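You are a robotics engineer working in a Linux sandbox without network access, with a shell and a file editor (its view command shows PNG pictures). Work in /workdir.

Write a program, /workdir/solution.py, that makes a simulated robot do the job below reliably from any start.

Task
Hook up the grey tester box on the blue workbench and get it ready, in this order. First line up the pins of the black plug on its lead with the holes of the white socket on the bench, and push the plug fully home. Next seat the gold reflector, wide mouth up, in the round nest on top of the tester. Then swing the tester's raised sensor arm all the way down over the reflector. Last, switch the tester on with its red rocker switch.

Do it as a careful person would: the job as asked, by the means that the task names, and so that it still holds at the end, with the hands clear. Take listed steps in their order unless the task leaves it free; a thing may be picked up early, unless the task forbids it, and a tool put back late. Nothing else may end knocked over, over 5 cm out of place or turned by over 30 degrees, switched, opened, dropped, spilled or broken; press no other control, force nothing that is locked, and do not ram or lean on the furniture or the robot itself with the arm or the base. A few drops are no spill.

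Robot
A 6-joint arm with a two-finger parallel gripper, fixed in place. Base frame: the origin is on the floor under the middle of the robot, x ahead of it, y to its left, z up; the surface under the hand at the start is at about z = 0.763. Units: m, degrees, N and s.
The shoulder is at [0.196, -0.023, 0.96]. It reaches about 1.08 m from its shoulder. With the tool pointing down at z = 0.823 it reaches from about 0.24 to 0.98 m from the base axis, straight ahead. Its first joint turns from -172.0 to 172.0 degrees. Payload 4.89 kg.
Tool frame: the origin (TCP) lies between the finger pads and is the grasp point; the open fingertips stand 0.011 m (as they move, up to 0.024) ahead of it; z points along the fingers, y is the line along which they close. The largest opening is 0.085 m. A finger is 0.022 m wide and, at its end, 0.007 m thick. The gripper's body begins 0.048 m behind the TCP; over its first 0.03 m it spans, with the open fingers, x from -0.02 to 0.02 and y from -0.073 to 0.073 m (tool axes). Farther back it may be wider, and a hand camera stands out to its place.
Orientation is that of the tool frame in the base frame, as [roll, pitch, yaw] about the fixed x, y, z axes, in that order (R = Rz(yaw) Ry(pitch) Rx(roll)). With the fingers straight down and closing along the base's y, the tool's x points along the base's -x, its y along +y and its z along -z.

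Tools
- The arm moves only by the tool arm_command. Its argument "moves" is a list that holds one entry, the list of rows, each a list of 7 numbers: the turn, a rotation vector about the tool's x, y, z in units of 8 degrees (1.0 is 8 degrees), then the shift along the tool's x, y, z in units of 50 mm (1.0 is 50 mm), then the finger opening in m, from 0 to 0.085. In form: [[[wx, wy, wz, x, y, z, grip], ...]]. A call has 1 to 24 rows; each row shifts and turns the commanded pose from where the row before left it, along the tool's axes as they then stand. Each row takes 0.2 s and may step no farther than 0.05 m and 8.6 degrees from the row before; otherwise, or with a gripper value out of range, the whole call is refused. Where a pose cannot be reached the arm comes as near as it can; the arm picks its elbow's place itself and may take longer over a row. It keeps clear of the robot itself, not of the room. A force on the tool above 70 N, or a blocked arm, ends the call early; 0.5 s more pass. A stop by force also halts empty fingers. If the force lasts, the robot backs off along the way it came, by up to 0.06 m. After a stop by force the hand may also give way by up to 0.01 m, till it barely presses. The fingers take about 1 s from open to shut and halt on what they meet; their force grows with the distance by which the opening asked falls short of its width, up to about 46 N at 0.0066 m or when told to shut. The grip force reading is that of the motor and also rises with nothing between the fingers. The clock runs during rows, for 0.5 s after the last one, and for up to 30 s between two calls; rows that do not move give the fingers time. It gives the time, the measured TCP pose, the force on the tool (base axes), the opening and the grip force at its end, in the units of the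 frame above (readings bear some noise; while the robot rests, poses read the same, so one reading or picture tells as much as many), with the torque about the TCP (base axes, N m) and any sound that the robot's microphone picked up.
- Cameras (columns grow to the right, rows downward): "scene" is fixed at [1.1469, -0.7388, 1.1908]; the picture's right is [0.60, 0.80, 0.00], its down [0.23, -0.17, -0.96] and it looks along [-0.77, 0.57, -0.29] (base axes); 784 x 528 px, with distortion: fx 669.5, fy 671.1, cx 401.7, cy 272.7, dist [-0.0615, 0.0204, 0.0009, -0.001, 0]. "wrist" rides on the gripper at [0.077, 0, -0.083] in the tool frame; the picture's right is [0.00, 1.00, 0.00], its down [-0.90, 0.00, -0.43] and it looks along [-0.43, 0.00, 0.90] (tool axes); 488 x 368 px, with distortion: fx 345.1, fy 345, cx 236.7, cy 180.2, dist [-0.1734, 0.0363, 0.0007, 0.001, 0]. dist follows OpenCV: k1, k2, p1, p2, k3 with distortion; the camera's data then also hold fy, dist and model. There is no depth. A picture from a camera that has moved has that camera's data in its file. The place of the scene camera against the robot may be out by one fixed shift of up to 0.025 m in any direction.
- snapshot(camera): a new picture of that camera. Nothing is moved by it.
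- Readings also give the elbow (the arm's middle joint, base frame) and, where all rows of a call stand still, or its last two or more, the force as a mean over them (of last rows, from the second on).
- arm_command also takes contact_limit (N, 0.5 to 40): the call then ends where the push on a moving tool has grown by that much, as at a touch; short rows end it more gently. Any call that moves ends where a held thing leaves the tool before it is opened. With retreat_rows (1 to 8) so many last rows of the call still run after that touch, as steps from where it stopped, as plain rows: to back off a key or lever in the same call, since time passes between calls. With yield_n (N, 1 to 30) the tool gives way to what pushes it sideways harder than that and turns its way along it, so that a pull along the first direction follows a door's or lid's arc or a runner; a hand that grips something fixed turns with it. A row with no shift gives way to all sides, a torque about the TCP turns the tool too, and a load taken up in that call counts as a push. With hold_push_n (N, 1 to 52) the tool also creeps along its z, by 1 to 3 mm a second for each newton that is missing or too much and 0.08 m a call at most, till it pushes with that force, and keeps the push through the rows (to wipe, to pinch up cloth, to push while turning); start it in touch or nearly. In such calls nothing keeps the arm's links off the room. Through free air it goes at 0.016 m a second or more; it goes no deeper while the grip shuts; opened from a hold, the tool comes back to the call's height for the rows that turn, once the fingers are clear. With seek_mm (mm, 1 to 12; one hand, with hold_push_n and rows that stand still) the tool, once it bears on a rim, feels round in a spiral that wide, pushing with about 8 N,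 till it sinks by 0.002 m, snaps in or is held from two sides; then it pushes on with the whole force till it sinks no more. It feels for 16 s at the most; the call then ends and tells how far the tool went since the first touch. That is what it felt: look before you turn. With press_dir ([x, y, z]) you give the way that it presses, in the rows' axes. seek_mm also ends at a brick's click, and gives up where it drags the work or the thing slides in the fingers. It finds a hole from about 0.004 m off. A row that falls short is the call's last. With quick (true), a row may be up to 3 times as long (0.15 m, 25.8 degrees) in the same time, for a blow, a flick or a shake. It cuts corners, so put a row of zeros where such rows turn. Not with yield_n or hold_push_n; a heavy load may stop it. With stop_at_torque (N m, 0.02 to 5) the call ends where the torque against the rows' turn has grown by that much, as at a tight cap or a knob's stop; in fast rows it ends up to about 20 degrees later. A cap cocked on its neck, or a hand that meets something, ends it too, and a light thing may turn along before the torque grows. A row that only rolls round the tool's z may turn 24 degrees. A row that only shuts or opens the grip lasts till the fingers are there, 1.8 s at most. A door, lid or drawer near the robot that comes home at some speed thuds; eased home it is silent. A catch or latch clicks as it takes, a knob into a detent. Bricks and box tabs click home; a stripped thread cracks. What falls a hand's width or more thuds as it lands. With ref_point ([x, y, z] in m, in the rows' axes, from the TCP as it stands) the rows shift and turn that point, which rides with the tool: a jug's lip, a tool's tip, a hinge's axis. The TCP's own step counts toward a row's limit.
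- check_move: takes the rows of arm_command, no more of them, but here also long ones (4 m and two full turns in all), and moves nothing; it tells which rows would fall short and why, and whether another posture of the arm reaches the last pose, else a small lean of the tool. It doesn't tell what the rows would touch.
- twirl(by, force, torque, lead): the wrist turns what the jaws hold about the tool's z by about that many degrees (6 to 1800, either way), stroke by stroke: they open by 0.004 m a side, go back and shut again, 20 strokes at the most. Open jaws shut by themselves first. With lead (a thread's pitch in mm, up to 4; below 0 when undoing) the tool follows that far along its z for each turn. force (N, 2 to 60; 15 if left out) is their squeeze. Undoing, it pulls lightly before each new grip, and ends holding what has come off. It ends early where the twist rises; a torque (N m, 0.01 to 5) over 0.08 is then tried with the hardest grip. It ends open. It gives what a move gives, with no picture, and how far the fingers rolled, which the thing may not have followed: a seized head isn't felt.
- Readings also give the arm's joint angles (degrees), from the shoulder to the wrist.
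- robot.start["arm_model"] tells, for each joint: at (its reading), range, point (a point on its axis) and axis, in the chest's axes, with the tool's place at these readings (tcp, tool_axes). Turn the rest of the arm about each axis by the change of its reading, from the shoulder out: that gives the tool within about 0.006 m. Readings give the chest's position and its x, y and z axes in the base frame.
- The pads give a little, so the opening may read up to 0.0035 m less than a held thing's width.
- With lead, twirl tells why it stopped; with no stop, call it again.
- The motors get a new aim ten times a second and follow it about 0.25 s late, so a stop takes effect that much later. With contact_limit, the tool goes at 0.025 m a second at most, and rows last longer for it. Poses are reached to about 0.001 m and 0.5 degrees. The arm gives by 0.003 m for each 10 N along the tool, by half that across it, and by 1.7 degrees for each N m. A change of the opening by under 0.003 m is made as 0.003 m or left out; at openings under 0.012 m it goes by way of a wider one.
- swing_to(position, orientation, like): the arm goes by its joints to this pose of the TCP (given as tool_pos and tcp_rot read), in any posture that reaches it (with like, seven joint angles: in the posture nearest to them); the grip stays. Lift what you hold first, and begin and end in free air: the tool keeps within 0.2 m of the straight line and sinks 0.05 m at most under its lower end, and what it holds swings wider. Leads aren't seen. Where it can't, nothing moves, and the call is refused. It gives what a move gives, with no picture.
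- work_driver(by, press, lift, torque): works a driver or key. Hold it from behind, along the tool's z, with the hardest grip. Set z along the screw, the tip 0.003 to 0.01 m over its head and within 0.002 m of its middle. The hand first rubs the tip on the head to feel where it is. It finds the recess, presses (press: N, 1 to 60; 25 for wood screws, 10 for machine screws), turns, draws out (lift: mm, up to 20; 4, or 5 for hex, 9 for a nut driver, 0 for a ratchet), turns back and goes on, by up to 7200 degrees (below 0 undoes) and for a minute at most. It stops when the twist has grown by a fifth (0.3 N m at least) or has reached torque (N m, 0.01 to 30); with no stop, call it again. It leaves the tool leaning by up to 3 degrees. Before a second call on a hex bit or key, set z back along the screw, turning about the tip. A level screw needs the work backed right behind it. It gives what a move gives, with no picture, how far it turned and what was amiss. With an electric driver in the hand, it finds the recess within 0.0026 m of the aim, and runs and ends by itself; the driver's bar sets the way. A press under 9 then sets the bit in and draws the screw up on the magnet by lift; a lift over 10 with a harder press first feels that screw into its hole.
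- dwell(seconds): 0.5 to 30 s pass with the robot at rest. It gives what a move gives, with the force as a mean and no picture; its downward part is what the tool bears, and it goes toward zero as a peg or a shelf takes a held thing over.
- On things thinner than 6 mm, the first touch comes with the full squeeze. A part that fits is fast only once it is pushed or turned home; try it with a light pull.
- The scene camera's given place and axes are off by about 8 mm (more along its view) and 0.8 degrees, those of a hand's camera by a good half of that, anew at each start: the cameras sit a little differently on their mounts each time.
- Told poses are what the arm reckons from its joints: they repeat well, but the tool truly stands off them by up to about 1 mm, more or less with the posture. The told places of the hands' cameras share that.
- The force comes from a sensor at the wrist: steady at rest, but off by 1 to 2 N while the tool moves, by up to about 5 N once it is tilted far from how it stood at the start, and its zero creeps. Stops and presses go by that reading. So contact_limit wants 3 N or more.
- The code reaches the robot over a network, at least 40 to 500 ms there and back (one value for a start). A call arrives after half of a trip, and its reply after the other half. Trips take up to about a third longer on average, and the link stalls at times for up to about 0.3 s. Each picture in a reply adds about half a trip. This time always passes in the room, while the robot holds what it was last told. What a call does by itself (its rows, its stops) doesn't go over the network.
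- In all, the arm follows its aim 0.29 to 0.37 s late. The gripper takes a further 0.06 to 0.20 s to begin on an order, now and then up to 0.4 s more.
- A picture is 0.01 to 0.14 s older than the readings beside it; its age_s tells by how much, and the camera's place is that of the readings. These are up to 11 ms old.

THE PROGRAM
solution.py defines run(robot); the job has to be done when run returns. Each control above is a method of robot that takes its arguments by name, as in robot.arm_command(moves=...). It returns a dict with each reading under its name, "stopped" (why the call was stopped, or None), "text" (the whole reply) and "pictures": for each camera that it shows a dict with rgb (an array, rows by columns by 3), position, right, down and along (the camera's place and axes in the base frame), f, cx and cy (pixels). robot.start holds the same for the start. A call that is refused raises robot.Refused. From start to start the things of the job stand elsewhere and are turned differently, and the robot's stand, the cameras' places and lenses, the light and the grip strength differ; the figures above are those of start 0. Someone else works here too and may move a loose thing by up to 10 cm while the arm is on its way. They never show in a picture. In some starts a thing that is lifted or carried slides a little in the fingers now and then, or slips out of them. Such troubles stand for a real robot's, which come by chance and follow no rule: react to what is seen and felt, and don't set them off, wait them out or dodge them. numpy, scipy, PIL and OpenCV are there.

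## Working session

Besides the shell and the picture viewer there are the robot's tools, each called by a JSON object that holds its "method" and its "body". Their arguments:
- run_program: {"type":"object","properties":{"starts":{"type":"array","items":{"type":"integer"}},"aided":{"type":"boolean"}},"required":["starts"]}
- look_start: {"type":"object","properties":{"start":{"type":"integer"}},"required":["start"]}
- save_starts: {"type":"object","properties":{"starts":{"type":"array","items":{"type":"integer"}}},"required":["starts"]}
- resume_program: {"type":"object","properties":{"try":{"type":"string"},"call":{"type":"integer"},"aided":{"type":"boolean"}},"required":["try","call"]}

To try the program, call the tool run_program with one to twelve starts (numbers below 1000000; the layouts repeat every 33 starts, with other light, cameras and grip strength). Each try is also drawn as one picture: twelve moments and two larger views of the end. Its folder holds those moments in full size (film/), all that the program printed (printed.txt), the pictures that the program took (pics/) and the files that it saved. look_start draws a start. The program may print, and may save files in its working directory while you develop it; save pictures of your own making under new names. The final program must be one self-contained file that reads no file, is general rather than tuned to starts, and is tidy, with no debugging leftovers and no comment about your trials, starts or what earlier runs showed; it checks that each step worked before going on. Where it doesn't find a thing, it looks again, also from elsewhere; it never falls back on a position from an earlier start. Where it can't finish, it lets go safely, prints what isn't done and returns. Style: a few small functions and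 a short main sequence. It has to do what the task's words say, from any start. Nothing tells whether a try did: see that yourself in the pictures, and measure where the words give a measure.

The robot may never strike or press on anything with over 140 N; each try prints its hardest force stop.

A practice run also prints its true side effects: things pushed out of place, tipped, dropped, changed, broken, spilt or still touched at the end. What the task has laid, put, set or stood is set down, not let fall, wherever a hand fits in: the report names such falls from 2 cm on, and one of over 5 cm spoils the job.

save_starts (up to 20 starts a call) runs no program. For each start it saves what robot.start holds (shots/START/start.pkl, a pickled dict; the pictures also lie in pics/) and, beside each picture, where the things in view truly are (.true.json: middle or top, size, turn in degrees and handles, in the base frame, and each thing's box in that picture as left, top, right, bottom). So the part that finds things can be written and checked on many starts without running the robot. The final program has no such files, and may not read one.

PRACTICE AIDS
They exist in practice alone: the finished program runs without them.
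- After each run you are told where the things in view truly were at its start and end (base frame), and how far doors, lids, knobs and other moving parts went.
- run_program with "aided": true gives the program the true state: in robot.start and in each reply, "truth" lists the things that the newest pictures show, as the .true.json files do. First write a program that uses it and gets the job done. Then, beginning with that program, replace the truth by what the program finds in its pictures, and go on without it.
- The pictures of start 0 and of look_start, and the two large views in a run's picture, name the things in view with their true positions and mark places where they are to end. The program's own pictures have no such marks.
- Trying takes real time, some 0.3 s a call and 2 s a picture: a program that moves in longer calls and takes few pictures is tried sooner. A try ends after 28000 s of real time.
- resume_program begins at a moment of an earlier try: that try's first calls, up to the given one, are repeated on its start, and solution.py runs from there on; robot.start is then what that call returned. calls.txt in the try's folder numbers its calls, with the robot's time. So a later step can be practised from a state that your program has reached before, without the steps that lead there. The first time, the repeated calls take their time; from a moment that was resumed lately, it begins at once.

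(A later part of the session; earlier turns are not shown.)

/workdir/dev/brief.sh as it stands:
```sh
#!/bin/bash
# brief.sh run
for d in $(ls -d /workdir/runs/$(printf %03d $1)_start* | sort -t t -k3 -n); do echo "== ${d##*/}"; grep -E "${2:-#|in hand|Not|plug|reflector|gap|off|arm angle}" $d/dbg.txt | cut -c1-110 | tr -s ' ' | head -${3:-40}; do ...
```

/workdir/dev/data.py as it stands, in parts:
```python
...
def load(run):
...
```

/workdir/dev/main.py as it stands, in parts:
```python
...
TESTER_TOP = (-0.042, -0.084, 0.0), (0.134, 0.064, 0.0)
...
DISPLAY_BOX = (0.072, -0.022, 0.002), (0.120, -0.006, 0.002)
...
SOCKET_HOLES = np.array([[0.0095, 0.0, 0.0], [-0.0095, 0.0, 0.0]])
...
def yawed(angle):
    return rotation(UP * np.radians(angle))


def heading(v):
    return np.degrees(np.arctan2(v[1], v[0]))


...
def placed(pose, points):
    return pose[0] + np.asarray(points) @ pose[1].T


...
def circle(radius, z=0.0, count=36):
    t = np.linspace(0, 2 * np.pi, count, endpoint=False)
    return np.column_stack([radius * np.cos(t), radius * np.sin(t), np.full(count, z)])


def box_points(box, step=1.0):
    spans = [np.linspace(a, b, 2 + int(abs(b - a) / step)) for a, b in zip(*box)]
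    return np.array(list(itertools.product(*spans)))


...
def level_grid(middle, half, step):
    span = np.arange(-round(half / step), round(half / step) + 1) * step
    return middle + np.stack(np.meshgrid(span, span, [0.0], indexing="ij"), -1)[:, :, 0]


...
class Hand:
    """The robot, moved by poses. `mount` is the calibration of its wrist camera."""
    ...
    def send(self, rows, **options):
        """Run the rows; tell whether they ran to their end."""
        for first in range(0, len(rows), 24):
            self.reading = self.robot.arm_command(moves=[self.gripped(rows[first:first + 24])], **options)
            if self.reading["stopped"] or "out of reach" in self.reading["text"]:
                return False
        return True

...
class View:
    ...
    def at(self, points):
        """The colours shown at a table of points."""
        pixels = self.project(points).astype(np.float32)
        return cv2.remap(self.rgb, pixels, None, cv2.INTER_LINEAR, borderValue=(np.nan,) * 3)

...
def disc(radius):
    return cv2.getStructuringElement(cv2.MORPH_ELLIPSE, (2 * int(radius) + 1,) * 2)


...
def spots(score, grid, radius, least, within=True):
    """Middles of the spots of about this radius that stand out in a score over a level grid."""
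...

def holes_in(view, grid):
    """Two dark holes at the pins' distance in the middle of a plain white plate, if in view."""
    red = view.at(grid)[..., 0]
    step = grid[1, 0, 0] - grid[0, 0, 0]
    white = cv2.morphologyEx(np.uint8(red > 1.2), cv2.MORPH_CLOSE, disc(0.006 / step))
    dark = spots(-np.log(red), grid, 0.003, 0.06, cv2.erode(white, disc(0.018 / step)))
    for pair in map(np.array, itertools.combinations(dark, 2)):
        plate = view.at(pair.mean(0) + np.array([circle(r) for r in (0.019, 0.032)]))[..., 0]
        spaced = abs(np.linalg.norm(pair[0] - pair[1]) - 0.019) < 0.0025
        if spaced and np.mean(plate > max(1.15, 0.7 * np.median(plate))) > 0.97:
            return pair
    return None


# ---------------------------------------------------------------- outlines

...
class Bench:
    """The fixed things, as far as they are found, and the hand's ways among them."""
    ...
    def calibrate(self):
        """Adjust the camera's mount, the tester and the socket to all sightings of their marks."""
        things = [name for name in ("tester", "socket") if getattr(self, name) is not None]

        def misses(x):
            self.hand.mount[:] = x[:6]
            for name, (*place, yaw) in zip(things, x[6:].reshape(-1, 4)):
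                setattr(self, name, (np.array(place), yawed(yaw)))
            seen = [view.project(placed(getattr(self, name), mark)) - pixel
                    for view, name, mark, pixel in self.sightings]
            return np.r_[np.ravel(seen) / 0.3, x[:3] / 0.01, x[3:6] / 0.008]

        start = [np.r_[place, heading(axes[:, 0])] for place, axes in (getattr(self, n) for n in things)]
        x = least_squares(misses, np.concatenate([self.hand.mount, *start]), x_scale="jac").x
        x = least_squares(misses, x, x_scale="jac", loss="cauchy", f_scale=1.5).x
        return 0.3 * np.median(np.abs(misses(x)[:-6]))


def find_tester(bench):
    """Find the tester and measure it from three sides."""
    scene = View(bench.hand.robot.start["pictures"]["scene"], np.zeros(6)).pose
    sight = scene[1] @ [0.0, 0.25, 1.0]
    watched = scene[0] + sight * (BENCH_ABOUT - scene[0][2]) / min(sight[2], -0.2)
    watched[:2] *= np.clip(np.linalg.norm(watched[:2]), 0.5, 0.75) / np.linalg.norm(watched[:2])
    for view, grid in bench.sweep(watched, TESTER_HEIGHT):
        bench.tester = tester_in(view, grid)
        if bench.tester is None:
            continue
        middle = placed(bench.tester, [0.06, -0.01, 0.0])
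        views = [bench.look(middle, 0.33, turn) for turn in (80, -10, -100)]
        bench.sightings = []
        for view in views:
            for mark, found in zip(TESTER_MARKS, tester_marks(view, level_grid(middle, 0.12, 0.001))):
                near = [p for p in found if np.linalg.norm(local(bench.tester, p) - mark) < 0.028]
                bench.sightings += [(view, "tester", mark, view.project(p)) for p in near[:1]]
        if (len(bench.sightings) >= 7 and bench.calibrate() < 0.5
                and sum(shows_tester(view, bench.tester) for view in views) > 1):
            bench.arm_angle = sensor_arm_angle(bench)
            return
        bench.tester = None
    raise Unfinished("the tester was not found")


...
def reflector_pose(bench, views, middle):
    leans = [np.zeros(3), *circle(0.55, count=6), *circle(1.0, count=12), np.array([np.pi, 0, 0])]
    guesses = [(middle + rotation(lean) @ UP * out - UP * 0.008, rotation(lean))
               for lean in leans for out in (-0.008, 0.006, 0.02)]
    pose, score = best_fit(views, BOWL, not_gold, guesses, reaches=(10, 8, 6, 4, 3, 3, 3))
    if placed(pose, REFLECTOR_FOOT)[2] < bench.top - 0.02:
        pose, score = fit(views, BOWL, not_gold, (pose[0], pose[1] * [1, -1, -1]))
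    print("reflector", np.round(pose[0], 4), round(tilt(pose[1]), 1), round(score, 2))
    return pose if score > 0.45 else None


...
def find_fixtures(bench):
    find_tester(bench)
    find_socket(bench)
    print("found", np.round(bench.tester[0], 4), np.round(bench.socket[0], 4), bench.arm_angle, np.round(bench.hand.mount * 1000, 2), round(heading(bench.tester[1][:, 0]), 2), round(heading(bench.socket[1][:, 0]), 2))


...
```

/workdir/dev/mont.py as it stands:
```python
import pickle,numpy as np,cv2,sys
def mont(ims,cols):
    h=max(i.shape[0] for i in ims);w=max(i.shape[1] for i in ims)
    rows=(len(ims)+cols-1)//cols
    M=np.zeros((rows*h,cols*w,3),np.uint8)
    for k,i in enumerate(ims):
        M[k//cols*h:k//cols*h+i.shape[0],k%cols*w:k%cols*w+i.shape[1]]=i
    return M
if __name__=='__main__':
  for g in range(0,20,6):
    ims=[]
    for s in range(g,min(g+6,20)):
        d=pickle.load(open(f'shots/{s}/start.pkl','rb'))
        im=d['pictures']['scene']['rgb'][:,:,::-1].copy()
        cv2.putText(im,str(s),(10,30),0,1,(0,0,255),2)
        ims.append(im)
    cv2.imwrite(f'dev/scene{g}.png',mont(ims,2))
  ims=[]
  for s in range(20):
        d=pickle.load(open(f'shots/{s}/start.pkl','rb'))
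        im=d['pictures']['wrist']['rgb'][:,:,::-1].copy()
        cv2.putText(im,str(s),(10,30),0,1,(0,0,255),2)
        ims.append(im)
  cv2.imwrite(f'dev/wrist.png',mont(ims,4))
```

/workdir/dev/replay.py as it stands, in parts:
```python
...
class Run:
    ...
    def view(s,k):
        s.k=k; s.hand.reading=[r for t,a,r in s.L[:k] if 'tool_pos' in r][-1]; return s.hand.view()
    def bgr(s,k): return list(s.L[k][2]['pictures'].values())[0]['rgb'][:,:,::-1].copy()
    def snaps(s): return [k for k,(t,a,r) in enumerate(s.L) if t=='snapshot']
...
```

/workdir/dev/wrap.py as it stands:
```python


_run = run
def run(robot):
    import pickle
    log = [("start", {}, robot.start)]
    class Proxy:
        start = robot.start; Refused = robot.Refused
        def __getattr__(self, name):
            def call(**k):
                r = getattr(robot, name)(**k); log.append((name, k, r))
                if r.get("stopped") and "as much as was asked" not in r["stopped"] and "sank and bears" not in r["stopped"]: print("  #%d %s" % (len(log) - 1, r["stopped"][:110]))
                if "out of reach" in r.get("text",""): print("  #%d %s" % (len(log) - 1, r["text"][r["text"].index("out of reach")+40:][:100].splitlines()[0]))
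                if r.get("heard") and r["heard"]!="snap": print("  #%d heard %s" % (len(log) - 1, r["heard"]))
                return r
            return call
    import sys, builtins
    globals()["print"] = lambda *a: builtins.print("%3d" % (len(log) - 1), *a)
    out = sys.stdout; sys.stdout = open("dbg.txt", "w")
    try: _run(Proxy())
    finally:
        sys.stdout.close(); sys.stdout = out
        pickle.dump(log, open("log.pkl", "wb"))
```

View /workdir/dev/m0.png

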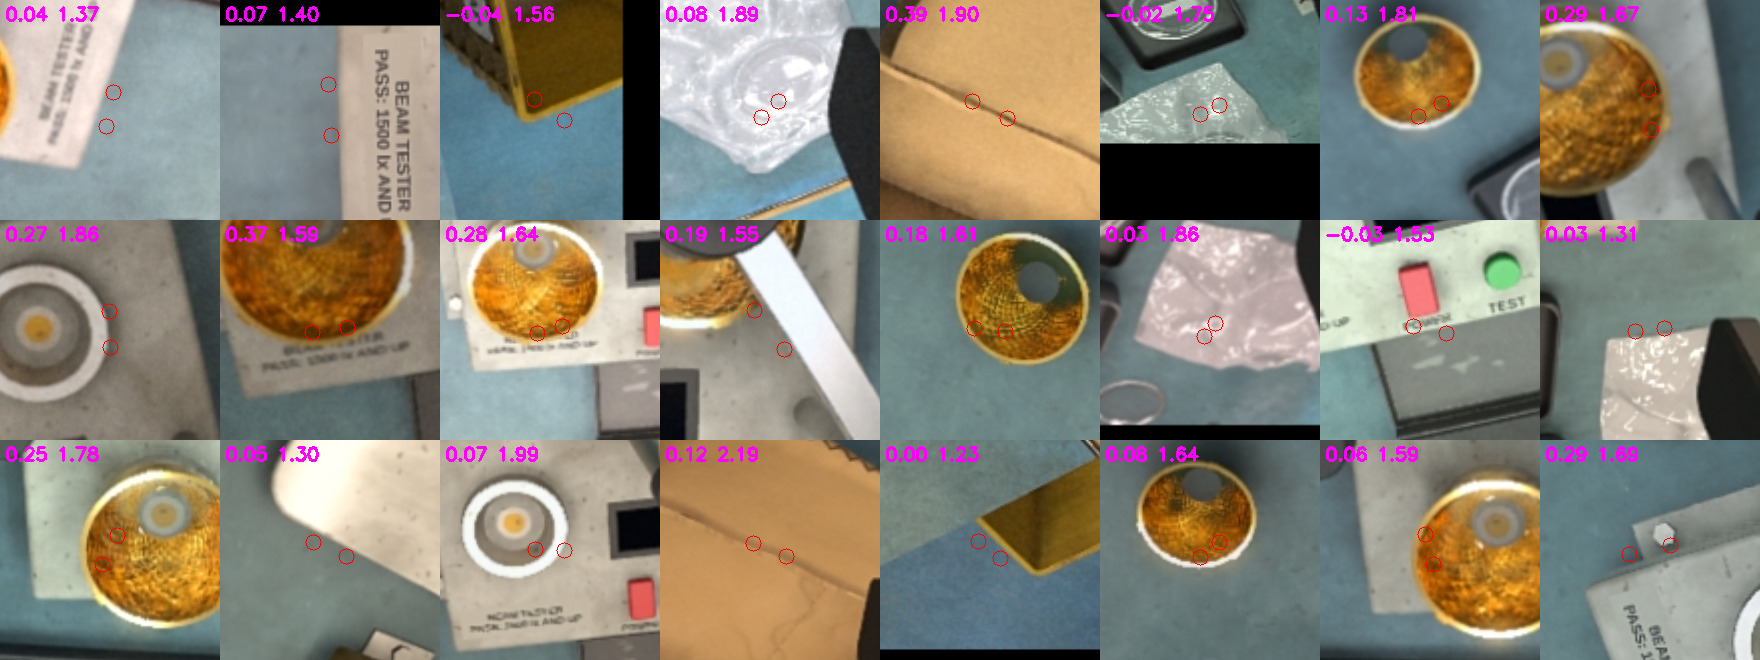

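```bash
cd /workdir/dev; cat > t24.py <<'E'
from replay import *
import os
F=np.load('false_sock.npy')
def depth(v,pair):
    plate=v.at(pair.mean(0)+np.array([circle(r) for r in (0.002,0.019,0.032)])).reshape(-1,3)
    med=np.median(plate,0)
    holes=v.at(pair[None])[0,:,0]
    return np.log(med[0]/holes.max()), med[0], med[2], np.percentile(np.abs(np.log(plate[:,0]/med[0])),90), np.percentile(np.abs(np.log(plate[:,0]/med[0])),97)
far=[];near=[];false=[]
for d in sorted(glob.glob('/workdir/runs/0*_start*')):
    n,s=d.split('/')[-1].split('_start'); n=int(n)
    if n not in (9,11,12,13,15,16,21): continue
    R=Run(n,s)
    if R.bench.tester is None: continue
    S=R.bench.socket; kf=int([l for l in open(d+'/dbg.txt') if 'found [' in l][0].split()[0])
    ks=[k for k in R.snaps() if k<=kf]
    for k in ks[-4:]:
        v=R.view(k); (far if k==ks[-4] else near).append((n,int(s),k,*depth(v,placed(S,SOCKET_HOLES))))
    for r in F[(F[:,0]==n)&(F[:,1]==int(s))]:
        v=R.view(int(r[2])); c=placed(R.bench.tester,[r[3]/1000,r[4]/1000,0]); c[2]=S[0][2]
        h=holes_in(v,level_grid(c,0.06,0.0015))
        if h is not None: false.append((n,int(s),r[2],*depth(v,h)))
np.set_printoptions(precision=2)
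for nm,a in (('far',far),('near',near),('false',false)):
    a=np.array(a); print(nm,len(a),'\n',np.nanpercentile(a[:,3:],[0,1,5,50,95,99,100],axis=0).T)
    ok=(a[:,3]>0.15)&(a[:,4]>1.4)&(a[:,5]>0.85)&(a[:,6]<0.2); print('pass',ok.sum()); 
    if nm=='false': print(a[ok])
E
time python t24.py 2>&1 | grep -v Warn
```

```text
far 49 
 [[0.64 0.77 0.92 1.37 1.59 1.64 1.68]
 [1.82 1.83 1.93 2.07 2.3  2.32 2.32]
 [1.29 1.29 1.35 1.44 1.59 1.6  1.6 ]
 [0.   0.   0.01 0.09 0.11 0.11 0.12]
 [0.   0.01 0.01 0.11 0.13 0.13 0.13]]
pass 49
near 147 
 [[0.18 0.3  0.38 0.92 1.71 1.76 1.8 ]
 [1.69 1.72 1.77 2.   2.32 2.38 2.46]
 [1.22 1.24 1.25 1.41 1.66 1.73 1.74]
 [0.   0.   0.05 0.13 0.19 0.19 0.2 ]
 [0.01 0.01 0.07 0.17 0.22 0.24 0.24]]
pass 147
false 447 
 [[-0.17 -0.1  -0.01  0.16  0.42  0.5   0.68]
 [ 1.2   1.22  1.3   1.7   2.08  2.21  3.18]
 [ 0.14  0.16  0.22  1.12  1.45  1.55  2.04]
 [ 0.08  0.09  0.11  0.32  0.53  0.59  0.91]
 [ 0.1   0.12  0.15  0.39  0.6   0.73  0.96]]
pass 3
[[ 9.   10.   56.    0.15  1.62  1.21  0.13  0.19]
 [12.   40.   12.    0.42  1.94  1.36  0.19  0.31]
 [15.   43.   80.    0.15  1.84  1.41  0.12  0.15]]
real	0m9.330s
user	0m8.715s
sys	0m0.679s
```

```bash
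cd /workdir/dev; python - <<'E'
s=open('main.py').read()
a=s.index('def holes_in'); b=s.index('# ---------------------------------------------------------------- outlines')
s=s[:a]+'''def shows_socket(view, holes):
    """Whether the view shows a plain white plate round these two holes, and darker in them."""
    plate = view.at(holes.mean(0) + np.array([circle(r) for r in (0.002, 0.019, 0.032)])).reshape(-1, 3)
    red, _, blue = np.median(plate, 0)
    plain = np.mean(np.abs(np.log(plate[:, 0] / red)) < 0.25) > 0.9
    return plain and red > 1.4 and blue > 0.9 and view.at(holes[None])[..., 0].max() < 0.86 * red


def holes_in(view, grid):
    """The socket's two holes, if they are in view."""
    red = view.at(grid)[..., 0]
    step = grid[1, 0, 0] - grid[0, 0, 0]
    white = cv2.morphologyEx(np.uint8(red > 1.2), cv2.MORPH_CLOSE, disc(0.006 / step))
    dark = spots(-np.log(red), grid, 0.003, 0.06, cv2.erode(white, disc(0.018 / step)))
    for pair in map(np.array, itertools.combinations(dark, 2)):
        if abs(np.linalg.norm(pair[0] - pair[1]) - 0.019) < 0.0025 and shows_socket(view, pair):
            return pair
    return None


'''+s[b:]
s=s.replace('''        """Adjust the camera's mount, the tester and the socket to all sightings of their marks."""''','''        """Adjust the camera's mount, the tester and the socket to their sightings; tell whether they agree."""''')
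s=s.replace('''        return 0.3 * np.median(np.abs(misses(x)[:-6]))
''','''        pixels = 0.3 * np.abs(misses(x)[:-6]).reshape(-1, 2)
        names = np.array([name for _, name, _, _ in self.sightings])
        print("calibrated", [np.median(pixels[names == name]).round(2) for name in things])
        return all(np.median(pixels[names == name]) < 0.8 for name in things)
''')
s=s.replace('bench.calibrate() < 0.5','bench.calibrate()')
open('main.py','w').write(s)
E
cat > t25.py <<'E'
from replay import *
import main,io,contextlib
from multiprocessing import Pool
class Re:
    Refused=RuntimeError
    def __init__(s,L): s.L=L; s.k=0; s.start=L[0][2]; s.dev=0
    def __getattr__(s,name):
        def call(**k):
            s.k+=1; t,a,r=s.L[s.k]
            assert t==name,(s.k,t,name)
            if name=='arm_command':
                x,y=np.array(k['moves'][0])[:,:6].sum(0),np.array(a['moves'][0])[:,:6].sum(0)
                assert np.abs(x-y).max()<0.3,('moves',s.k)
            return r
        return call
def one(a):
    R=Run(*a); r=Re(R.L); b=Bench(Hand(r)); o=io.StringIO()
    with contextlib.redirect_stdout(o):
        try: find_fixtures(b); msg='ok %.1f %.1f'%(1000*np.abs(b.socket[0]-R.bench.socket[0]).max(),1000*np.abs(b.tester[0]-R.bench.tester[0]).max())
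        except AssertionError as e: msg='diverged %s'%e
    return f"{a} {msg} "+' '.join(re.sub(r'np.float64|calibrated','',l) for l in o.getvalue().splitlines() if 'calib' in l)
jobs=[]
for d in sorted(glob.glob('/workdir/runs/0*_start*')):
    n,s=d.split('/')[-1].split('_start'); n=int(n)
    if n in (11,12,13,16,21): jobs.append((n,s))
cv2.setNumThreads(1)
with Pool(2) as P: print('\n'.join(P.map(one,jobs)))
E
time python t25.py
```

```text
(11, '17') ok 0.0 0.0  [(0.05)]  [(0.06), (0.06)]
(11, '18') ok 0.0 0.0  [(0.11)]  [(0.12), (0.04)]
(11, '19') ok 0.0 0.0  [(0.11)]  [(0.11), (0.09)]
(11, '8') ok 0.0 0.0  [(0.04)]  [(0.06), (0.03)]
(12, '33') ok 0.0 0.0  [(0.06)]  [(0.06), (0.1)]
(12, '34') ok 0.0 0.0  [(0.11)]  [(0.11), (0.09)]
(12, '35') ok 0.0 0.0  [(0.07)]  [(0.09), (0.08)]
(12, '36') ok 0.0 0.0  [(0.09)]  [(0.1), (0.08)]
(12, '37') ok 0.0 0.0  [(0.05)]  [(0.05), (0.05)]
(12, '38') ok 0.0 0.0  [(0.06)]  [(0.05), (0.1)]
(12, '39') ok 0.0 0.0  [(0.07)]  [(0.07), (0.1)]
(12, '40') ok 0.0 0.0  [(0.11)]  [(0.11), (0.05)]
(12, '41') ok 0.0 0.0  [(0.12)]  [(0.11), (0.03)]
(12, '42') diverged ('moves', 3) 
(13, '43') ok 0.0 0.0  [(0.08)]  [(0.09), (0.05)]
(13, '44') ok 0.0 0.0  [(0.08)]  [(0.08), (0.03)]
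(13, '45') ok 0.0 0.0  [(0.07)]  [(0.05), (0.08)]
(13, '46') ok 0.0 0.0  [(0.08)]  [(0.08), (0.03)]
(13, '47') ok 0.0 0.0  [(0.07)]  [(0.06), (0.07)]
(13, '48') ok 0.0 0.0  [(0.08)]  [(0.1), (0.02)]
(16, '49') ok 0.0 0.0  [(0.13)]  [(0.13), (0.1)]
(16, '50') ok 0.0 0.0  [(0.05)]  [(0.07), (0.04)]
(16, '51') ok 0.0 0.0  [(0.05)]  [(0.06), (0.08)]
(16, '52') ok 0.0 0.0  [(0.08)]  [(0.08), (0.05)]
(16, '70') ok 0.0 0.0  [(0.08)]  [(0.09), (0.06)]
(16, '74') ok 0.0 0.0  [(0.07)]  [(0.06), (0.1)]
(21, '66') ok 0.0 0.0  [(0.04)]  [(0.04), (0.06)]
(21, '67') ok 0.0 0.0  [(0.09)]  [(0.08), (0.06)]
(21, '68') ok 0.0 0.0  [(0.08)]  [(0.08), (0.08)]
(21, '69') ok 0.0 0.0  [(0.06)]  [(0.08), (0.1)]
(21, '71') ok 0.0 0.0  [(0.06)]  [(0.05), (0.1)]
(21, '72') ok 0.0 0.0  [(0.07)]  [(0.06), (0.05)]
(21, '73') diverged ('moves', 7) 
(21, '75') ok 0.0 0.0  [(0.05)]  [(0.05), (0.11)]
real	0m14.277s
user	0m25.427s
sys	0m1.226s
```

```bash
cd /workdir/dev; sed -i 's/np.median(pixels\[names == name\]) < 0.8/np.median(pixels[names == name]) < 0.4/' main.py; cat > t26.py <<'E'
from replay import *
import main
R=Run(12,42); v=R.view(2); T=R.bench.tester
top, glass = (v.at(placed(T, box_points(box, 0.004))[None])[0] for box in (TESTER_TOP, DISPLAY_BOX))
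print(np.mean(top[:,0]>1.25),np.isfinite(top[:,0]).mean(),np.mean(glass[:,1]<.45),np.isfinite(glass[:,1]).mean())
R.hand.mount[:]=0
top, glass = (v.at(placed(T, box_points(box, 0.004))[None])[0] for box in (TESTER_TOP, DISPLAY_BOX))
print(np.mean(top[:,0]>1.25),np.isfinite(top[:,0]).mean(),np.mean(glass[:,1]<.45),np.isfinite(glass[:,1]).mean())
cv2.imwrite('m0.png',np.hstack([R.bgr(2),R.bgr(4)]))
print([(k,t) for k,(t,a,r) in enumerate(R.L[:8])])
E
python t26.py
```

```text
0.6750278706800446 0.9007803790412486 1.0 1.0
0.6566332218506131 0.8846153846153846 1.0 1.0
[(0, 'start'), (1, 'arm_command'), (2, 'snapshot'), (3, 'arm_command'), (4, 'snapshot'), (5, 'arm_command'), (6, 'snapshot'), (7, 'arm_command')]
```

View /workdir/dev/m0.png

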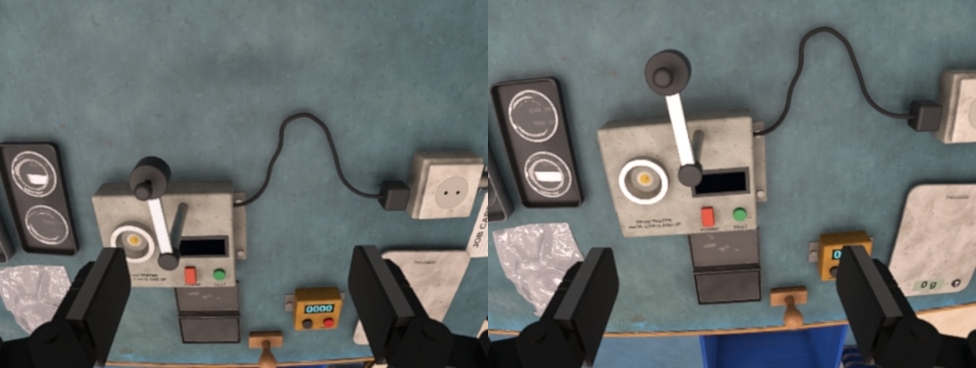

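```bash
cd /workdir; dev/brief.sh 21 "#|in hand|reflector \[|plug \[|gap|off|set " 60 | cut -c1-80 | grep -v "INJECTED" | awk '/^==/{printf "\n%s\n",$0; next}{printf "%s |",$0}' | sed 's/stopped in row//; s/reflector/R/g; s/in hand/H/g'
```

```text
== 021_start66
 29 plug [ 0.7026 -0.1801 0.7968] 170.8 13.0 0.87 6.6 | 47 plug [ 0.6764 -0.1655 0.7972] -173.1 9.9 0.72 6.7 | 55 H [-0. 0.2 13.4] [-0.3 -2.2 0.2] 0.92 | 65 gap [ 0.1 -0.2 -0.4] 0.84 0.5 | 75 R [ 0.2041 -0.2959 0.811 ] 0.3 0.84 | 96 R [ 0.1982 -0.272 0.8004] 59.4 0.72 |121 R [ 0.3158 -0.3477 0.8103] 1.3 0.94 |132 H [-0.4 0.4 -2.7 1.1] -28535 |136 set [-0. -0.1 -0.6] |144 off [ 1.6 -0.5 -0.8] 1.0 0.69 |
== 021_start67
 31 plug [ 0.768 -0.3096 0.8032] -74.8 1.6 0.92 5.7 | 49 plug [ 0.7824 -0.2973 0.8028] -67.7 0.1 0.92 6.21 | 57 H [-0.3 0.3 8.9] [-0.2 -0.9 -0.4] 0.92 | 67 gap [ 0.1 -0.3 -0.8] 0.91 0.2 | 79 R [ 0.8746 -0.5941 0.8016] 35.1 0.38 | 93 R [0.9303 0.1076 0.7003] 87.2 0.18 |110 R [ 0.213 -0.4623 0.8165] 0.7 0.95 |131 R [ 0.2763 -0.4962 0.8063] 58.5 0.87 |151 R [ 0.2868 -0.5133 0.8161] 0.6 0.96 |162 H [ 0. 0.6 -2.7 -0.1] -25610 |166 set [-0.1 -0. -2.4] |174 off [-0.3 1.9 -0.6] 0.8 0.74 |
== 021_start68
 31 plug [ 0.6356 -0.3161 0.7837] 174.3 13.8 0.72 6.66 | 49 plug [ 0.6251 -0.2945 0.7833] 174.5 18.0 0.73 6.64 | 57 H [-4.5 -0. 14.8] [0.1 3.7 0.1] 0.93 | 67 gap [ 0.2 -0.1 0. ] 0.91 0.5 | 77 R [ 0.4614 -0.287 0.7969] 0.4 0.91 | 98 R [ 0.3975 -0.2779 0.7876] 59.0 0.83 |118 R [ 0.4823 -0.3146 0.7877] 58.4 0.8 |129 H [ 1.5 -0.6 -1.6 -1. ] -28743 |132 set [-0.2 -0. 0.8] |141 off [-0.8 -0.2 -0.6] 0.6 0.7 |
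== 021_start69
 35 plug [ 0.6882 -0.1332 0.7982] 128.5 0.4 0.91 6.68 | 53 plug [ 0.6853 -0.1366 0.7979] 128.8 2.5 0.89 6.73 | 61 H [-0.5 0.4 10.1] [ 0.2 -0.3 0.4] 0.93 | 71 gap [-0.1 -0.3 -0.7] 0.91 0.5 | 81 R [ 0.3149 -0.3908 0.8115] 0.8 0.93 |102 R [ 0.4556 -0.5422 0.8054] 65.3 0.6 |123 R [ 0.4783 -0.4823 0.8096] 50.3 0.72 |134 H [-0. 0. 0.1 0.2] -30007 |137 set [ 0. 0.2 -0.6] |145 off [-0.6 0.7 -1. ] 0.8 0.71 |
== 021_start71
 29 plug [ 0.7136 -0.1794 0.7851] 58.0 3.7 0.85 6.5 | 47 plug [ 0.7141 -0.197 0.7853] 51.4 3.7 0.87 6.33 | 55 H [-0.1 0.5 10.2] [0.1 4.1 0.6] 0.93 | 65 gap [ 0. 0.2 -0.2] 0.84 0.9 | 75 R [ 0.3326 -0.2957 0.7971] 1.2 0.89 | 96 R [ 0.3001 -0.3944 0.7888] 58.8 0.8 |118 R [ 0.2917 -0.3919 0.7888] 58.8 0.78 |130 H [ 2.5 -0.1 -1. -0.3] -32603 |134 set [ 0.5 -0.3 1. ] |143 off [-0.1 -0.2 -1.1] 1.7 0.7 |
== 021_start72
 29 plug [ 0.7947 -0.2423 0.7926] -140.5 4.5 0.89 6.45 | 47 plug [ 0.8127 -0.2362 0.7927] -127.0 3.1 0.93 5.65 | 56 H [0.8 0. 8.8] [-0.2 3.5 -0.3] 0.91 | 66 gap [-0.1 -0.2 -0.2] 0.86 0.5 | 76 R [ 0.3942 -0.2674 0.8053] 0.8 0.93 | 97 R [ 0.5919 -0.4122 0.8408] 59.4 0.73 |117 R [ 0.5967 -0.4443 0.8066] 9.6 0.78 |127 H [ 0.9 -2.2 -0.5 -1.9] -25758 |130 set [-0.2 0.4 0.8] |138 off [-0.3 -0.9 0.1] 1.0 0.68 |
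== 021_start73
 7 #7 rm can: row 1 (row 1: the arm would meet the robot's body; short by 0.008  | 16 #16 rm can: row 3 (row 3: the arm would meet the robot's body; short by 0.00 |
== 021_start75
 29 plug [ 0.7676 -0.1891 0.7911] 46.5 1.4 0.87 6.37 | 47 plug [ 0.7635 -0.1919 0.7911] 46.0 2.6 0.88 6.22 | 55 H [0.1 0.2 9.5] [-0.1 0.7 -0.5] 0.93 | 65 gap [ 0.1 -0.2 -0.6] 0.92 0.4 | 75 R [ 0.1758 -0.4211 0.8039] 0.5 0.91 | 96 R [ 0.2882 -0.4107 0.7946] 59.1 0.83 |116 R [ 0.3187 -0.5166 0.794 ] 60.4 0.68 |127 H [-0.1 0.2 0.6 -2.2] -27076 |130 set [ 0.1 0.1 -0.4] |138 off [ 1.2 0.4 -0.6] 1.2 0.72 |
```

```bash
cd /workdir/dev; sed -i 's/    return pose if score > 0.45 else None/    return pose if score > 0.5 else None/' main.py; grep -n "score > 0" main.py; cat > wrapmove.py <<'E'

import random as _random
_find, _pick, _state = find_loose, pick, {}
def find_loose(bench, near, height, blobs_in, pose_in):
    pose, views = _find(bench, near, height, blobs_in, pose_in)
    _state["true"] = pose
    if pose is not None and blobs_in not in _state:
        _state[blobs_in] = 1
        rnd = _random.Random(repr(pose[0]))
        off = yawed(rnd.uniform(0, 360))[:, 0] * rnd.uniform(0.006, 0.03)
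        pose = pose[0] + off, yawed(rnd.uniform(-20, 20)) @ pose[1]
        print("# MOVED", np.round(off @ pose[1] * 1000, 1), round(heading(pose[1][:, 0]) - heading(_state["true"][1][:, 0])))
    return pose, views
def pick(bench, shape, shade, pose, *a):
    return _pick(bench, shape, shade, _state["true"], *a)
E
cat main.py wrapmove.py wrap.py > ../solution.py
```

```text
747:    return pose if score > 0.5 else None
840:    return gap if score > 0.55 and np.linalg.norm(tips[:2]) < 0.003 and tips[2] < -0.003 and askew < 10 else None
886:    return pose if score > 0.5 else None
1004:    return score > 0.45 and np.linalg.norm(place - home[0]) < 0.004 and tilt(axes) < 6
```

{"method": "run_program", "body": {"starts": [73,76,77,78,79,80,81,82]}}

```text
start 73: the program ran to its end; ended at 272 s after 128 calls; force stops 0; side effects: none; picture: runs/022_start73/film.png
truly, at the start (base frame, m): tester plug middle [0.599, -0.269, 0.783], turned -82.0 degrees; socket middle [0.835, -0.132, 0.791], turned 46.0 degrees; gold reflector middle [0.187, -0.355, 0.783], turned -5.0 degrees; tester nest top [0.571, -0.496, 0.805], turned 46.0 degrees; sensor arm middle [0.531, -0.362, 0.913], turned to 120.0 degrees (shut 0.0, open 120.0); power switch middle [0.666, -0.483, 0.81], turned to -12.0 degrees (shut -12.0, open 12.0)
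truly, at the end (base frame, m): tester plug middle [0.835, -0.132, 0.807], turned 46.0 degrees; socket middle [0.835, -0.132, 0.791], turned 46.0 degrees; gold reflector middle [0.571, -0.496, 0.828], turned -98.0 degrees; tester nest top [0.571, -0.496, 0.805], turned 46.0 degrees; sensor arm middle [0.575, -0.475, 0.913], turned to -0.0 degrees (shut 0.0, open 120.0); power switch middle [0.667, -0.484, 0.81], turned to 12.0 degrees (shut -12.0, open 12.0); test button middle [0.696, -0.453, 0.809], slid to -0.0 (shut 0.0, open 0.003); ink pad middle [0.768, -0.559, 0.768], turned 46.0 degrees; tester lead middle [0.704, -0.23, 0.795]; count button middle [0.88, -0.435, 0.799], slid to -0.0 (shut 0.0, open 0.003); frosted lens middle [0.463, -0.61, 0.765], turned 46.0 degrees; rubber stamp middle [0.887, -0.534, 0.799], turned 46.0 degrees; black lens tray middle [0.432, -0.577, 0.769], turned 43.0 degrees; frosted lens middle [0.402, -0.546, 0.765], turned 46.0 degrees; bagged clear lens middle [0.571, -0.785, 0.774], turned 131.0 degrees; lens bag middle [0.554, -0.785, 0.77]
truly, parts that move: sensor arm turns from 0 (shut) to 120 (open) degrees: 120 at the start, -0 to 120 on the way, -0 at the end; power switch turns from -12 (shut) to 12 (open) degrees: -12 at the start, -12 to 12 on the way, 12 at the end; test button slides from 0 (shut) to 3 (open) mm: -0 at the start, -0 to -0 on the way, -0 at the end; count button slides from 0 (shut) to 3 (open) mm: -0 at the start, -0 to -0 on the way, -0 at the end; reset button slides from 0 (shut) to 3 (open) mm: -0 at the start, -0 to -0 on the way, -0 at the end; bench scale tare button slides from 0 (shut) to 2 (open) mm: -0 at the start, -0 to -0 on the way, -0 at the end

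start 76: the program ran to its end; ended at 251 s after 110 calls; force stops 0; side effects: none; picture: runs/022_start76/film.png
truly, at the start (base frame, m): tester plug middle [0.582, -0.322, 0.793], turned -170.0 degrees; socket middle [0.807, -0.212, 0.8], turned 42.0 degrees; gold reflector middle [0.253, -0.525, 0.792], turned 138.0 degrees; tester nest top [0.515, -0.553, 0.814], turned 42.0 degrees; sensor arm middle [0.486, -0.416, 0.921], turned to 120.0 degrees (shut 0.0, open 120.0); power switch middle [0.611, -0.547, 0.819], turned to -12.0 degrees (shut -12.0, open 12.0); tester lead middle [0.576, -0.349, 0.779]
truly, at the end (base frame, m): tester plug middle [0.807, -0.212, 0.816], turned 42.0 degrees; socket middle [0.807, -0.212, 0.8], turned 42.0 degrees; gold reflector middle [0.514, -0.552, 0.837], turned 153.0 degrees; tester nest top [0.515, -0.553, 0.814], turned 42.0 degrees; sensor arm middle [0.52, -0.532, 0.921], turned to -0.0 degrees (shut 0.0, open 120.0); power switch middle [0.612, -0.548, 0.819], turned to 12.0 degrees (shut -12.0, open 12.0); test button middle [0.643, -0.52, 0.818], slid to -0.0 (shut 0.0, open 0.003); ink pad middle [0.706, -0.631, 0.777], turned 42.0 degrees; tester lead middle [0.676, -0.306, 0.789]; count button middle [0.828, -0.517, 0.808], slid to -0.0 (shut 0.0, open 0.003); frosted lens middle [0.398, -0.658, 0.774], turned 42.0 degrees; reset button middle [0.855, -0.493, 0.808], slid to -0.0 (shut 0.0, open 0.003); rubber stamp middle [0.827, -0.616, 0.808], turned 42.0 degrees; black lens tray middle [0.37, -0.623, 0.778], turned 39.0 degrees; frosted lens middle [0.343, -0.589, 0.774], turned 42.0 degrees; bagged clear lens middle [0.491, -0.841, 0.783], turned 127.0 degrees
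truly, parts that move: sensor arm turns from 0 (shut) to 120 (open) degrees: 120 at the start, -0 to 120 on the way, -0 at the end; power switch turns from -12 (shut) to 12 (open) degrees: -12 at the start, -12 to 12 on the way, 12 at the end; test button slides from 0 (shut) to 3 (open) mm: -0 at the start, -0 to -0 on the way, -0 at the end; count button slides from 0 (shut) to 3 (open) mm: -0 at the start, -0 to -0 on the way, -0 at the end; reset button slides from 0 (shut) to 3 (open) mm: -0 at the start, -0 to -0 on the way, -0 at the end; bench scale tare button slides from 0 (shut) to 2 (open) mm: -0 at the start, -0 to -0 on the way, -0 at the end

start 77: the program ran to its end; ended at 306 s after 144 calls; force stops 0; side effects: none; picture: runs/022_start77/film.png
truly, at the start (base frame, m): tester plug middle [0.698, -0.226, 0.789], turned 45.0 degrees; socket middle [0.826, -0.078, 0.796], turned 47.0 degrees; gold reflector middle [0.347, -0.139, 0.788], turned -129.0 degrees; tester nest top [0.566, -0.445, 0.81], turned 47.0 degrees; sensor arm middle [0.525, -0.311, 0.918], turned to 120.0 degrees (shut 0.0, open 120.0); power switch middle [0.661, -0.43, 0.815], turned to -12.0 degrees (shut -12.0, open 12.0)
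truly, at the end (base frame, m): tester plug middle [0.826, -0.078, 0.813], turned 47.0 degrees; socket middle [0.826, -0.078, 0.796], turned 47.0 degrees; gold reflector middle [0.566, -0.445, 0.833], turned 97.0 degrees; tester nest top [0.566, -0.445, 0.81], turned 47.0 degrees; sensor arm middle [0.569, -0.423, 0.918], turned to -0.0 degrees (shut 0.0, open 120.0); power switch middle [0.662, -0.431, 0.815], turned to 12.0 degrees (shut -12.0, open 12.0); test button middle [0.69, -0.4, 0.814], slid to -0.0 (shut 0.0, open 0.003); ink pad middle [0.763, -0.505, 0.773], turned 47.0 degrees; tester lead middle [0.701, -0.181, 0.787]; count button middle [0.874, -0.381, 0.804], slid to -0.0 (shut 0.0, open 0.003); frosted lens middle [0.459, -0.559, 0.77], turned 47.0 degrees; rubber stamp middle [0.882, -0.48, 0.804], turned 47.0 degrees; black lens tray middle [0.427, -0.527, 0.774], turned 44.0 degrees; frosted lens middle [0.397, -0.497, 0.77], turned 47.0 degrees; bagged clear lens middle [0.568, -0.734, 0.779], turned 132.0 degrees; lens bag middle [0.551, -0.733, 0.775]
truly, parts that move: sensor arm turns from 0 (shut) to 120 (open) degrees: 120 at the start, -0 to 120 on the way, -0 at the end; power switch turns from -12 (shut) to 12 (open) degrees: -12 at the start, -12 to 12 on the way, 12 at the end; test button slides from 0 (shut) to 3 (open) mm: -0 at the start, -0 to -0 on the way, -0 at the end; count button slides from 0 (shut) to 3 (open) mm: -0 at the start, -0 to -0 on the way, -0 at the end; reset button slides from 0 (shut) to 3 (open) mm: -0 at the start, -0 to -0 on the way, -0 at the end; bench scale tare button slides from 0 (shut) to 2 (open) mm: -0 at the start, -0 to -0 on the way, -0 at the end

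start 78: the program ran to its end; ended at 233 s after 120 calls; force stops 0; side effects: none; picture: runs/022_start78/film.png
truly, at the start (base frame, m): tester plug middle [0.646, -0.307, 0.785], turned 95.0 degrees; socket middle [0.826, -0.207, 0.791], turned 43.0 degrees; gold reflector middle [0.305, -0.278, 0.784], turned -47.0 degrees; tester nest top [0.541, -0.554, 0.805], turned 43.0 degrees; sensor arm middle [0.509, -0.418, 0.913], turned to 120.0 degrees (shut 0.0, open 120.0); power switch middle [0.637, -0.547, 0.811], turned to -12.0 degrees (shut -12.0, open 12.0); reflector middle [0.278, -0.692, 0.788], turned -145.0 degrees; frosted lens middle [0.37, -0.594, 0.765], turned 43.0 degrees; reflector middle [0.213, -0.757, 0.788], turned -121.0 degrees
truly, at the end (base frame, m): tester plug middle [0.826, -0.207, 0.808], turned 43.0 degrees; socket middle [0.826, -0.207, 0.791], turned 43.0 degrees; gold reflector middle [0.541, -0.556, 0.829], turned -94.0 degrees; tester nest top [0.541, -0.554, 0.805], turned 43.0 degrees; sensor arm middle [0.546, -0.533, 0.913], turned to -0.0 degrees (shut 0.0, open 120.0); power switch middle [0.638, -0.548, 0.811], turned to 12.0 degrees (shut -12.0, open 12.0); test button middle [0.668, -0.518, 0.809], slid to -0.0 (shut 0.0, open 0.003); ink pad middle [0.734, -0.628, 0.768], turned 43.0 degrees; tester lead middle [0.698, -0.303, 0.78]; count button middle [0.853, -0.512, 0.799], slid to -0.0 (shut 0.0, open 0.003); reset button middle [0.88, -0.487, 0.799], slid to -0.0 (shut 0.0, open 0.003); frosted lens middle [0.427, -0.662, 0.765], turned 43.0 degrees; rubber stamp middle [0.854, -0.611, 0.799], turned 43.0 degrees; black lens tray middle [0.397, -0.627, 0.769], turned 40.0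 degrees; frosted lens middle [0.37, -0.594, 0.765], turned 43.0 degrees; bagged clear lens middle [0.524, -0.843, 0.775], turned 128.0 degrees
truly, parts that move: sensor arm turns from 0 (shut) to 120 (open) degrees: 120 at the start, -0 to 120 on the way, -0 at the end; power switch turns from -12 (shut) to 12 (open) degrees: -12 at the start, -12 to 12 on the way, 12 at the end; test button slides from 0 (shut) to 3 (open) mm: -0 at the start, -0 to -0 on the way, -0 at the end; count button slides from 0 (shut) to 3 (open) mm: -0 at the start, -0 to -0 on the way, -0 at the end; reset button slides from 0 (shut) to 3 (open) mm: -0 at the start, -0 to -0 on the way, -0 at the end; bench scale tare button slides from 0 (shut) to 2 (open) mm: -0 at the start, -0 to -0 on the way, -0 at the end

start 79: the program ran to its end; ended at 270 s after 139 calls; force stops 0; side effects: none; picture: runs/022_start79/film.png
truly, at the start (base frame, m): tester plug middle [0.765, -0.247, 0.786], turned -21.0 degrees; socket middle [0.87, -0.071, 0.793], turned 51.0 degrees; gold reflector middle [0.3, -0.26, 0.785], turned 117.0 degrees; tester nest top [0.636, -0.454, 0.807], turned 51.0 degrees; sensor arm middle [0.585, -0.324, 0.915], turned to 120.0 degrees (shut 0.0, open 120.0); power switch middle [0.729, -0.433, 0.812], turned to -12.0 degrees (shut -12.0, open 12.0); tester lead middle [0.68, -0.226, 0.774]
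truly, at the end (base frame, m): tester plug middle [0.87, -0.072, 0.81], turned 51.0 degrees; socket middle [0.87, -0.071, 0.793], turned 51.0 degrees; gold reflector middle [0.634, -0.454, 0.83], turned -110.0 degrees; tester nest top [0.636, -0.454, 0.807], turned 51.0 degrees; sensor arm middle [0.637, -0.432, 0.915], turned to -0.0 degrees (shut 0.0, open 120.0); power switch middle [0.73, -0.434, 0.812], turned to 12.0 degrees (shut -12.0, open 12.0); test button middle [0.756, -0.401, 0.811], slid to -0.0 (shut 0.0, open 0.003); ink pad middle [0.836, -0.501, 0.77], turned 51.0 degrees; tester lead middle [0.751, -0.18, 0.787]; count button middle [0.939, -0.37, 0.801], slid to -0.0 (shut 0.0, open 0.003); reset button middle [0.962, -0.342, 0.801], slid to -0.0 (shut 0.0, open 0.003); rubber stamp middle [0.953, -0.468, 0.801], turned 51.0 degrees; black lens tray middle [0.503, -0.546, 0.771], turned 48.0 degrees; frosted lens middle [0.471, -0.517, 0.767], turned 51.0 degrees; bench scale middle [1.049, -0.217, 0.771], turned 47.0 degrees
truly, parts that move: sensor arm turns from 0 (shut) to 120 (open) degrees: 120 at the start, -0 to 120 on the way, -0 at the end; power switch turns from -12 (shut) to 12 (open) degrees: -12 at the start, -12 to 12 on the way, 12 at the end; test button slides from 0 (shut) to 3 (open) mm: -0 at the start, -0 to -0 on the way, -0 at the end; count button slides from 0 (shut) to 3 (open) mm: -0 at the start, -0 to -0 on the way, -0 at the end; reset button slides from 0 (shut) to 3 (open) mm: -0 at the start, -0 to -0 on the way, -0 at the end; bench scale tare button slides from 0 (shut) to 2 (open) mm: -0 at the start, -0 to -0 on the way, -0 at the end

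start 80: the program ran to its end; ended at 270 s after 121 calls; force stops 0; side effects: none; picture: runs/022_start80/film.png
truly, at the start (base frame, m): tester plug middle [0.758, -0.354, 0.788], turned -142.0 degrees; socket middle [0.864, -0.182, 0.794], turned 41.0 degrees; gold reflector middle [0.372, -0.205, 0.787], turned -80.0 degrees; tester nest top [0.566, -0.517, 0.808], turned 41.0 degrees; sensor arm middle [0.54, -0.38, 0.916], turned to 120.0 degrees (shut 0.0, open 120.0); power switch middle [0.662, -0.513, 0.814], turned to -12.0 degrees (shut -12.0, open 12.0); frosted lens middle [0.393, -0.55, 0.768], turned 41.0 degrees
truly, at the end (base frame, m): tester plug middle [0.864, -0.181, 0.811], turned 41.0 degrees; socket middle [0.864, -0.182, 0.794], turned 41.0 degrees; gold reflector middle [0.567, -0.517, 0.832], turned 161.0 degrees; tester nest top [0.566, -0.517, 0.808], turned 41.0 degrees; sensor arm middle [0.572, -0.496, 0.916], turned to -0.0 degrees (shut 0.0, open 120.0); power switch middle [0.663, -0.514, 0.814], turned to 12.0 degrees (shut -12.0, open 12.0); test button middle [0.694, -0.486, 0.812], slid to -0.0 (shut 0.0, open 0.003); ink pad middle [0.755, -0.599, 0.771], turned 41.0 degrees; tester lead middle [0.729, -0.266, 0.788]; count button middle [0.88, -0.488, 0.802], slid to -0.0 (shut 0.0, open 0.003); frosted lens middle [0.447, -0.619, 0.768], turned 41.0 degrees; reset button middle [0.907, -0.464, 0.802], slid to -0.0 (shut 0.0, open 0.003); rubber stamp middle [0.876, -0.587, 0.802], turned 41.0 degrees; black lens tray middle [0.419, -0.584, 0.772], turned 38.0 degrees; frosted lens middle [0.393, -0.55, 0.768], turned 41.0 degrees; bagged clear lens middle [0.537, -0.805, 0.778], turned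 126.0 degrees
truly, parts that move: sensor arm turns from 0 (shut) to 120 (open) degrees: 120 at the start, -0 to 120 on the way, -0 at the end; power switch turns from -12 (shut) to 12 (open) degrees: -12 at the start, -12 to 12 on the way, 12 at the end; test button slides from 0 (shut) to 3 (open) mm: -0 at the start, -0 to -0 on the way, -0 at the end; count button slides from 0 (shut) to 3 (open) mm: -0 at the start, -0 to -0 on the way, -0 at the end; reset button slides from 0 (shut) to 3 (open) mm: -0 at the start, -0 to -0 on the way, -0 at the end; bench scale tare button slides from 0 (shut) to 2 (open) mm: -0 at the start, -0 to -0 on the way, -0 at the end

start 81: the program ran to its end; ended at 254 s after 138 calls; force stops 0; side effects: none; picture: runs/022_start81/film.png
truly, at the start (base frame, m): tester plug middle [0.785, -0.266, 0.775], turned 56.0 degrees; socket middle [0.826, -0.111, 0.782], turned 50.0 degrees; gold reflector middle [0.249, -0.29, 0.774], turned -116.0 degrees; tester nest top [0.583, -0.489, 0.796], turned 50.0 degrees; sensor arm middle [0.535, -0.357, 0.903], turned to 120.0 degrees (shut 0.0, open 120.0); power switch middle [0.676, -0.47, 0.801], turned to -12.0 degrees (shut -12.0, open 12.0); tester lead middle [0.688, -0.274, 0.763]
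truly, at the end (base frame, m): tester plug middle [0.826, -0.111, 0.798], turned 50.0 degrees; socket middle [0.826, -0.111, 0.782], turned 50.0 degrees; gold reflector middle [0.581, -0.49, 0.819], turned -140.0 degrees; tester nest top [0.583, -0.489, 0.796], turned 50.0 degrees; sensor arm middle [0.585, -0.467, 0.903], turned to -0.0 degrees (shut 0.0, open 120.0); power switch middle [0.678, -0.471, 0.801], turned to 12.0 degrees (shut -12.0, open 12.0); test button middle [0.704, -0.439, 0.8], slid to -0.0 (shut 0.0, open 0.003); ink pad middle [0.782, -0.541, 0.759], turned 50.0 degrees; tester lead middle [0.708, -0.222, 0.77]; count button middle [0.888, -0.411, 0.79], slid to -0.0 (shut 0.0, open 0.003); frosted lens middle [0.481, -0.608, 0.756], turned 50.0 degrees; reset button middle [0.911, -0.384, 0.79], slid to -0.0 (shut 0.0, open 0.003); rubber stamp middle [0.9, -0.51, 0.789], turned 50.0 degrees; black lens tray middle [0.448, -0.578, 0.759], turned 47.0 degrees; frosted lens middle [0.416, -0.548, 0.756], turned 50.0 degrees; bagged clear lens middle [0.598, -0.777, 0.765], turned 135.0 degrees
truly, parts that move: sensor arm turns from 0 (shut) to 120 (open) degrees: 120 at the start, -0 to 120 on the way, -0 at the end; power switch turns from -12 (shut) to 12 (open) degrees: -12 at the start, -12 to 12 on the way, 12 at the end; test button slides from 0 (shut) to 3 (open) mm: -0 at the start, -0 to -0 on the way, -0 at the end; count button slides from 0 (shut) to 3 (open) mm: -0 at the start, -0 to -0 on the way, -0 at the end; reset button slides from 0 (shut) to 3 (open) mm: -0 at the start, -0 to -0 on the way, -0 at the end; bench scale tare button slides from 0 (shut) to 2 (open) mm: -0 at the start, -0 to -0 on the way, -0 at the end

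start 82: the program ran to its end; ended at 222 s after 130 calls; force stops 0; side effects: none; picture: runs/022_start82/film.png
truly, at the start (base frame, m): tester plug middle [0.717, -0.121, 0.791], turned -82.0 degrees; socket middle [0.868, -0.015, 0.797], turned 51.0 degrees; gold reflector middle [0.419, -0.12, 0.79], turned 130.0 degrees; tester nest top [0.634, -0.398, 0.811], turned 51.0 degrees; sensor arm middle [0.583, -0.268, 0.919], turned to 120.0 degrees (shut 0.0, open 120.0); power switch middle [0.727, -0.377, 0.817], turned to -12.0 degrees (shut -12.0, open 12.0); tester lead middle [0.664, -0.145, 0.78]; test button middle [0.754, -0.345, 0.816], slid to -0.0 (shut 0.0, open 0.003); frosted lens middle [0.47, -0.462, 0.772], turned 51.0 degrees; black lens tray middle [0.502, -0.49, 0.775], turned 48.0 degrees
truly, at the end (base frame, m): tester plug middle [0.73, -0.116, 0.786], turned -73.0 degrees; socket middle [0.868, -0.015, 0.797], turned 51.0 degrees; gold reflector middle [0.419, -0.12, 0.79], turned 130.0 degrees; tester nest top [0.634, -0.398, 0.811], turned 51.0 degrees; sensor arm middle [0.583, -0.268, 0.919], turned to 120.0 degrees (shut 0.0, open 120.0); power switch middle [0.727, -0.377, 0.817], turned to -12.0 degrees (shut -12.0, open 12.0); tester lead middle [0.665, -0.144, 0.778]; test button middle [0.754, -0.345, 0.816], slid to -0.0 (shut 0.0, open 0.003); count button middle [0.937, -0.313, 0.806], slid to -0.0 (shut 0.0, open 0.003); reset button middle [0.96, -0.285, 0.806], slid to -0.0 (shut 0.0, open 0.003); ink pad middle [0.835, -0.445, 0.774], turned 51.0 degrees; bench scale middle [1.046, -0.159, 0.775], turned 47.0 degrees; frosted lens middle [0.47, -0.462, 0.772], turned 51.0 degrees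; job card middle [1.019, 0.03, 0.766], turned 139.0 degrees; rubber stamp middle [0.952, -0.411, 0.805], turned 51.0 degrees; black lens tray middle [0.502, -0.49, 0.775], turned 48.0 degrees
truly, parts that move: sensor arm turns from 0 (shut) to 120 (open) degrees: 120 at the start, 120 to 120 on the way, 120 at the end; power switch turns from -12 (shut) to 12 (open) degrees: -12 at the start, -12 to -12 on the way, -12 at the end; test button slides from 0 (shut) to 3 (open) mm: -0 at the start, -0 to -0 on the way, -0 at the end; count button slides from 0 (shut) to 3 (open) mm: -0 at the start, -0 to -0 on the way, -0 at the end; reset button slides from 0 (shut) to 3 (open) mm: -0 at the start, -0 to -0 on the way, -0 at the end; bench scale tare button slides from 0 (shut) to 2 (open) mm: -0 at the start, -0 to -0 on the way, -0 at the end
```

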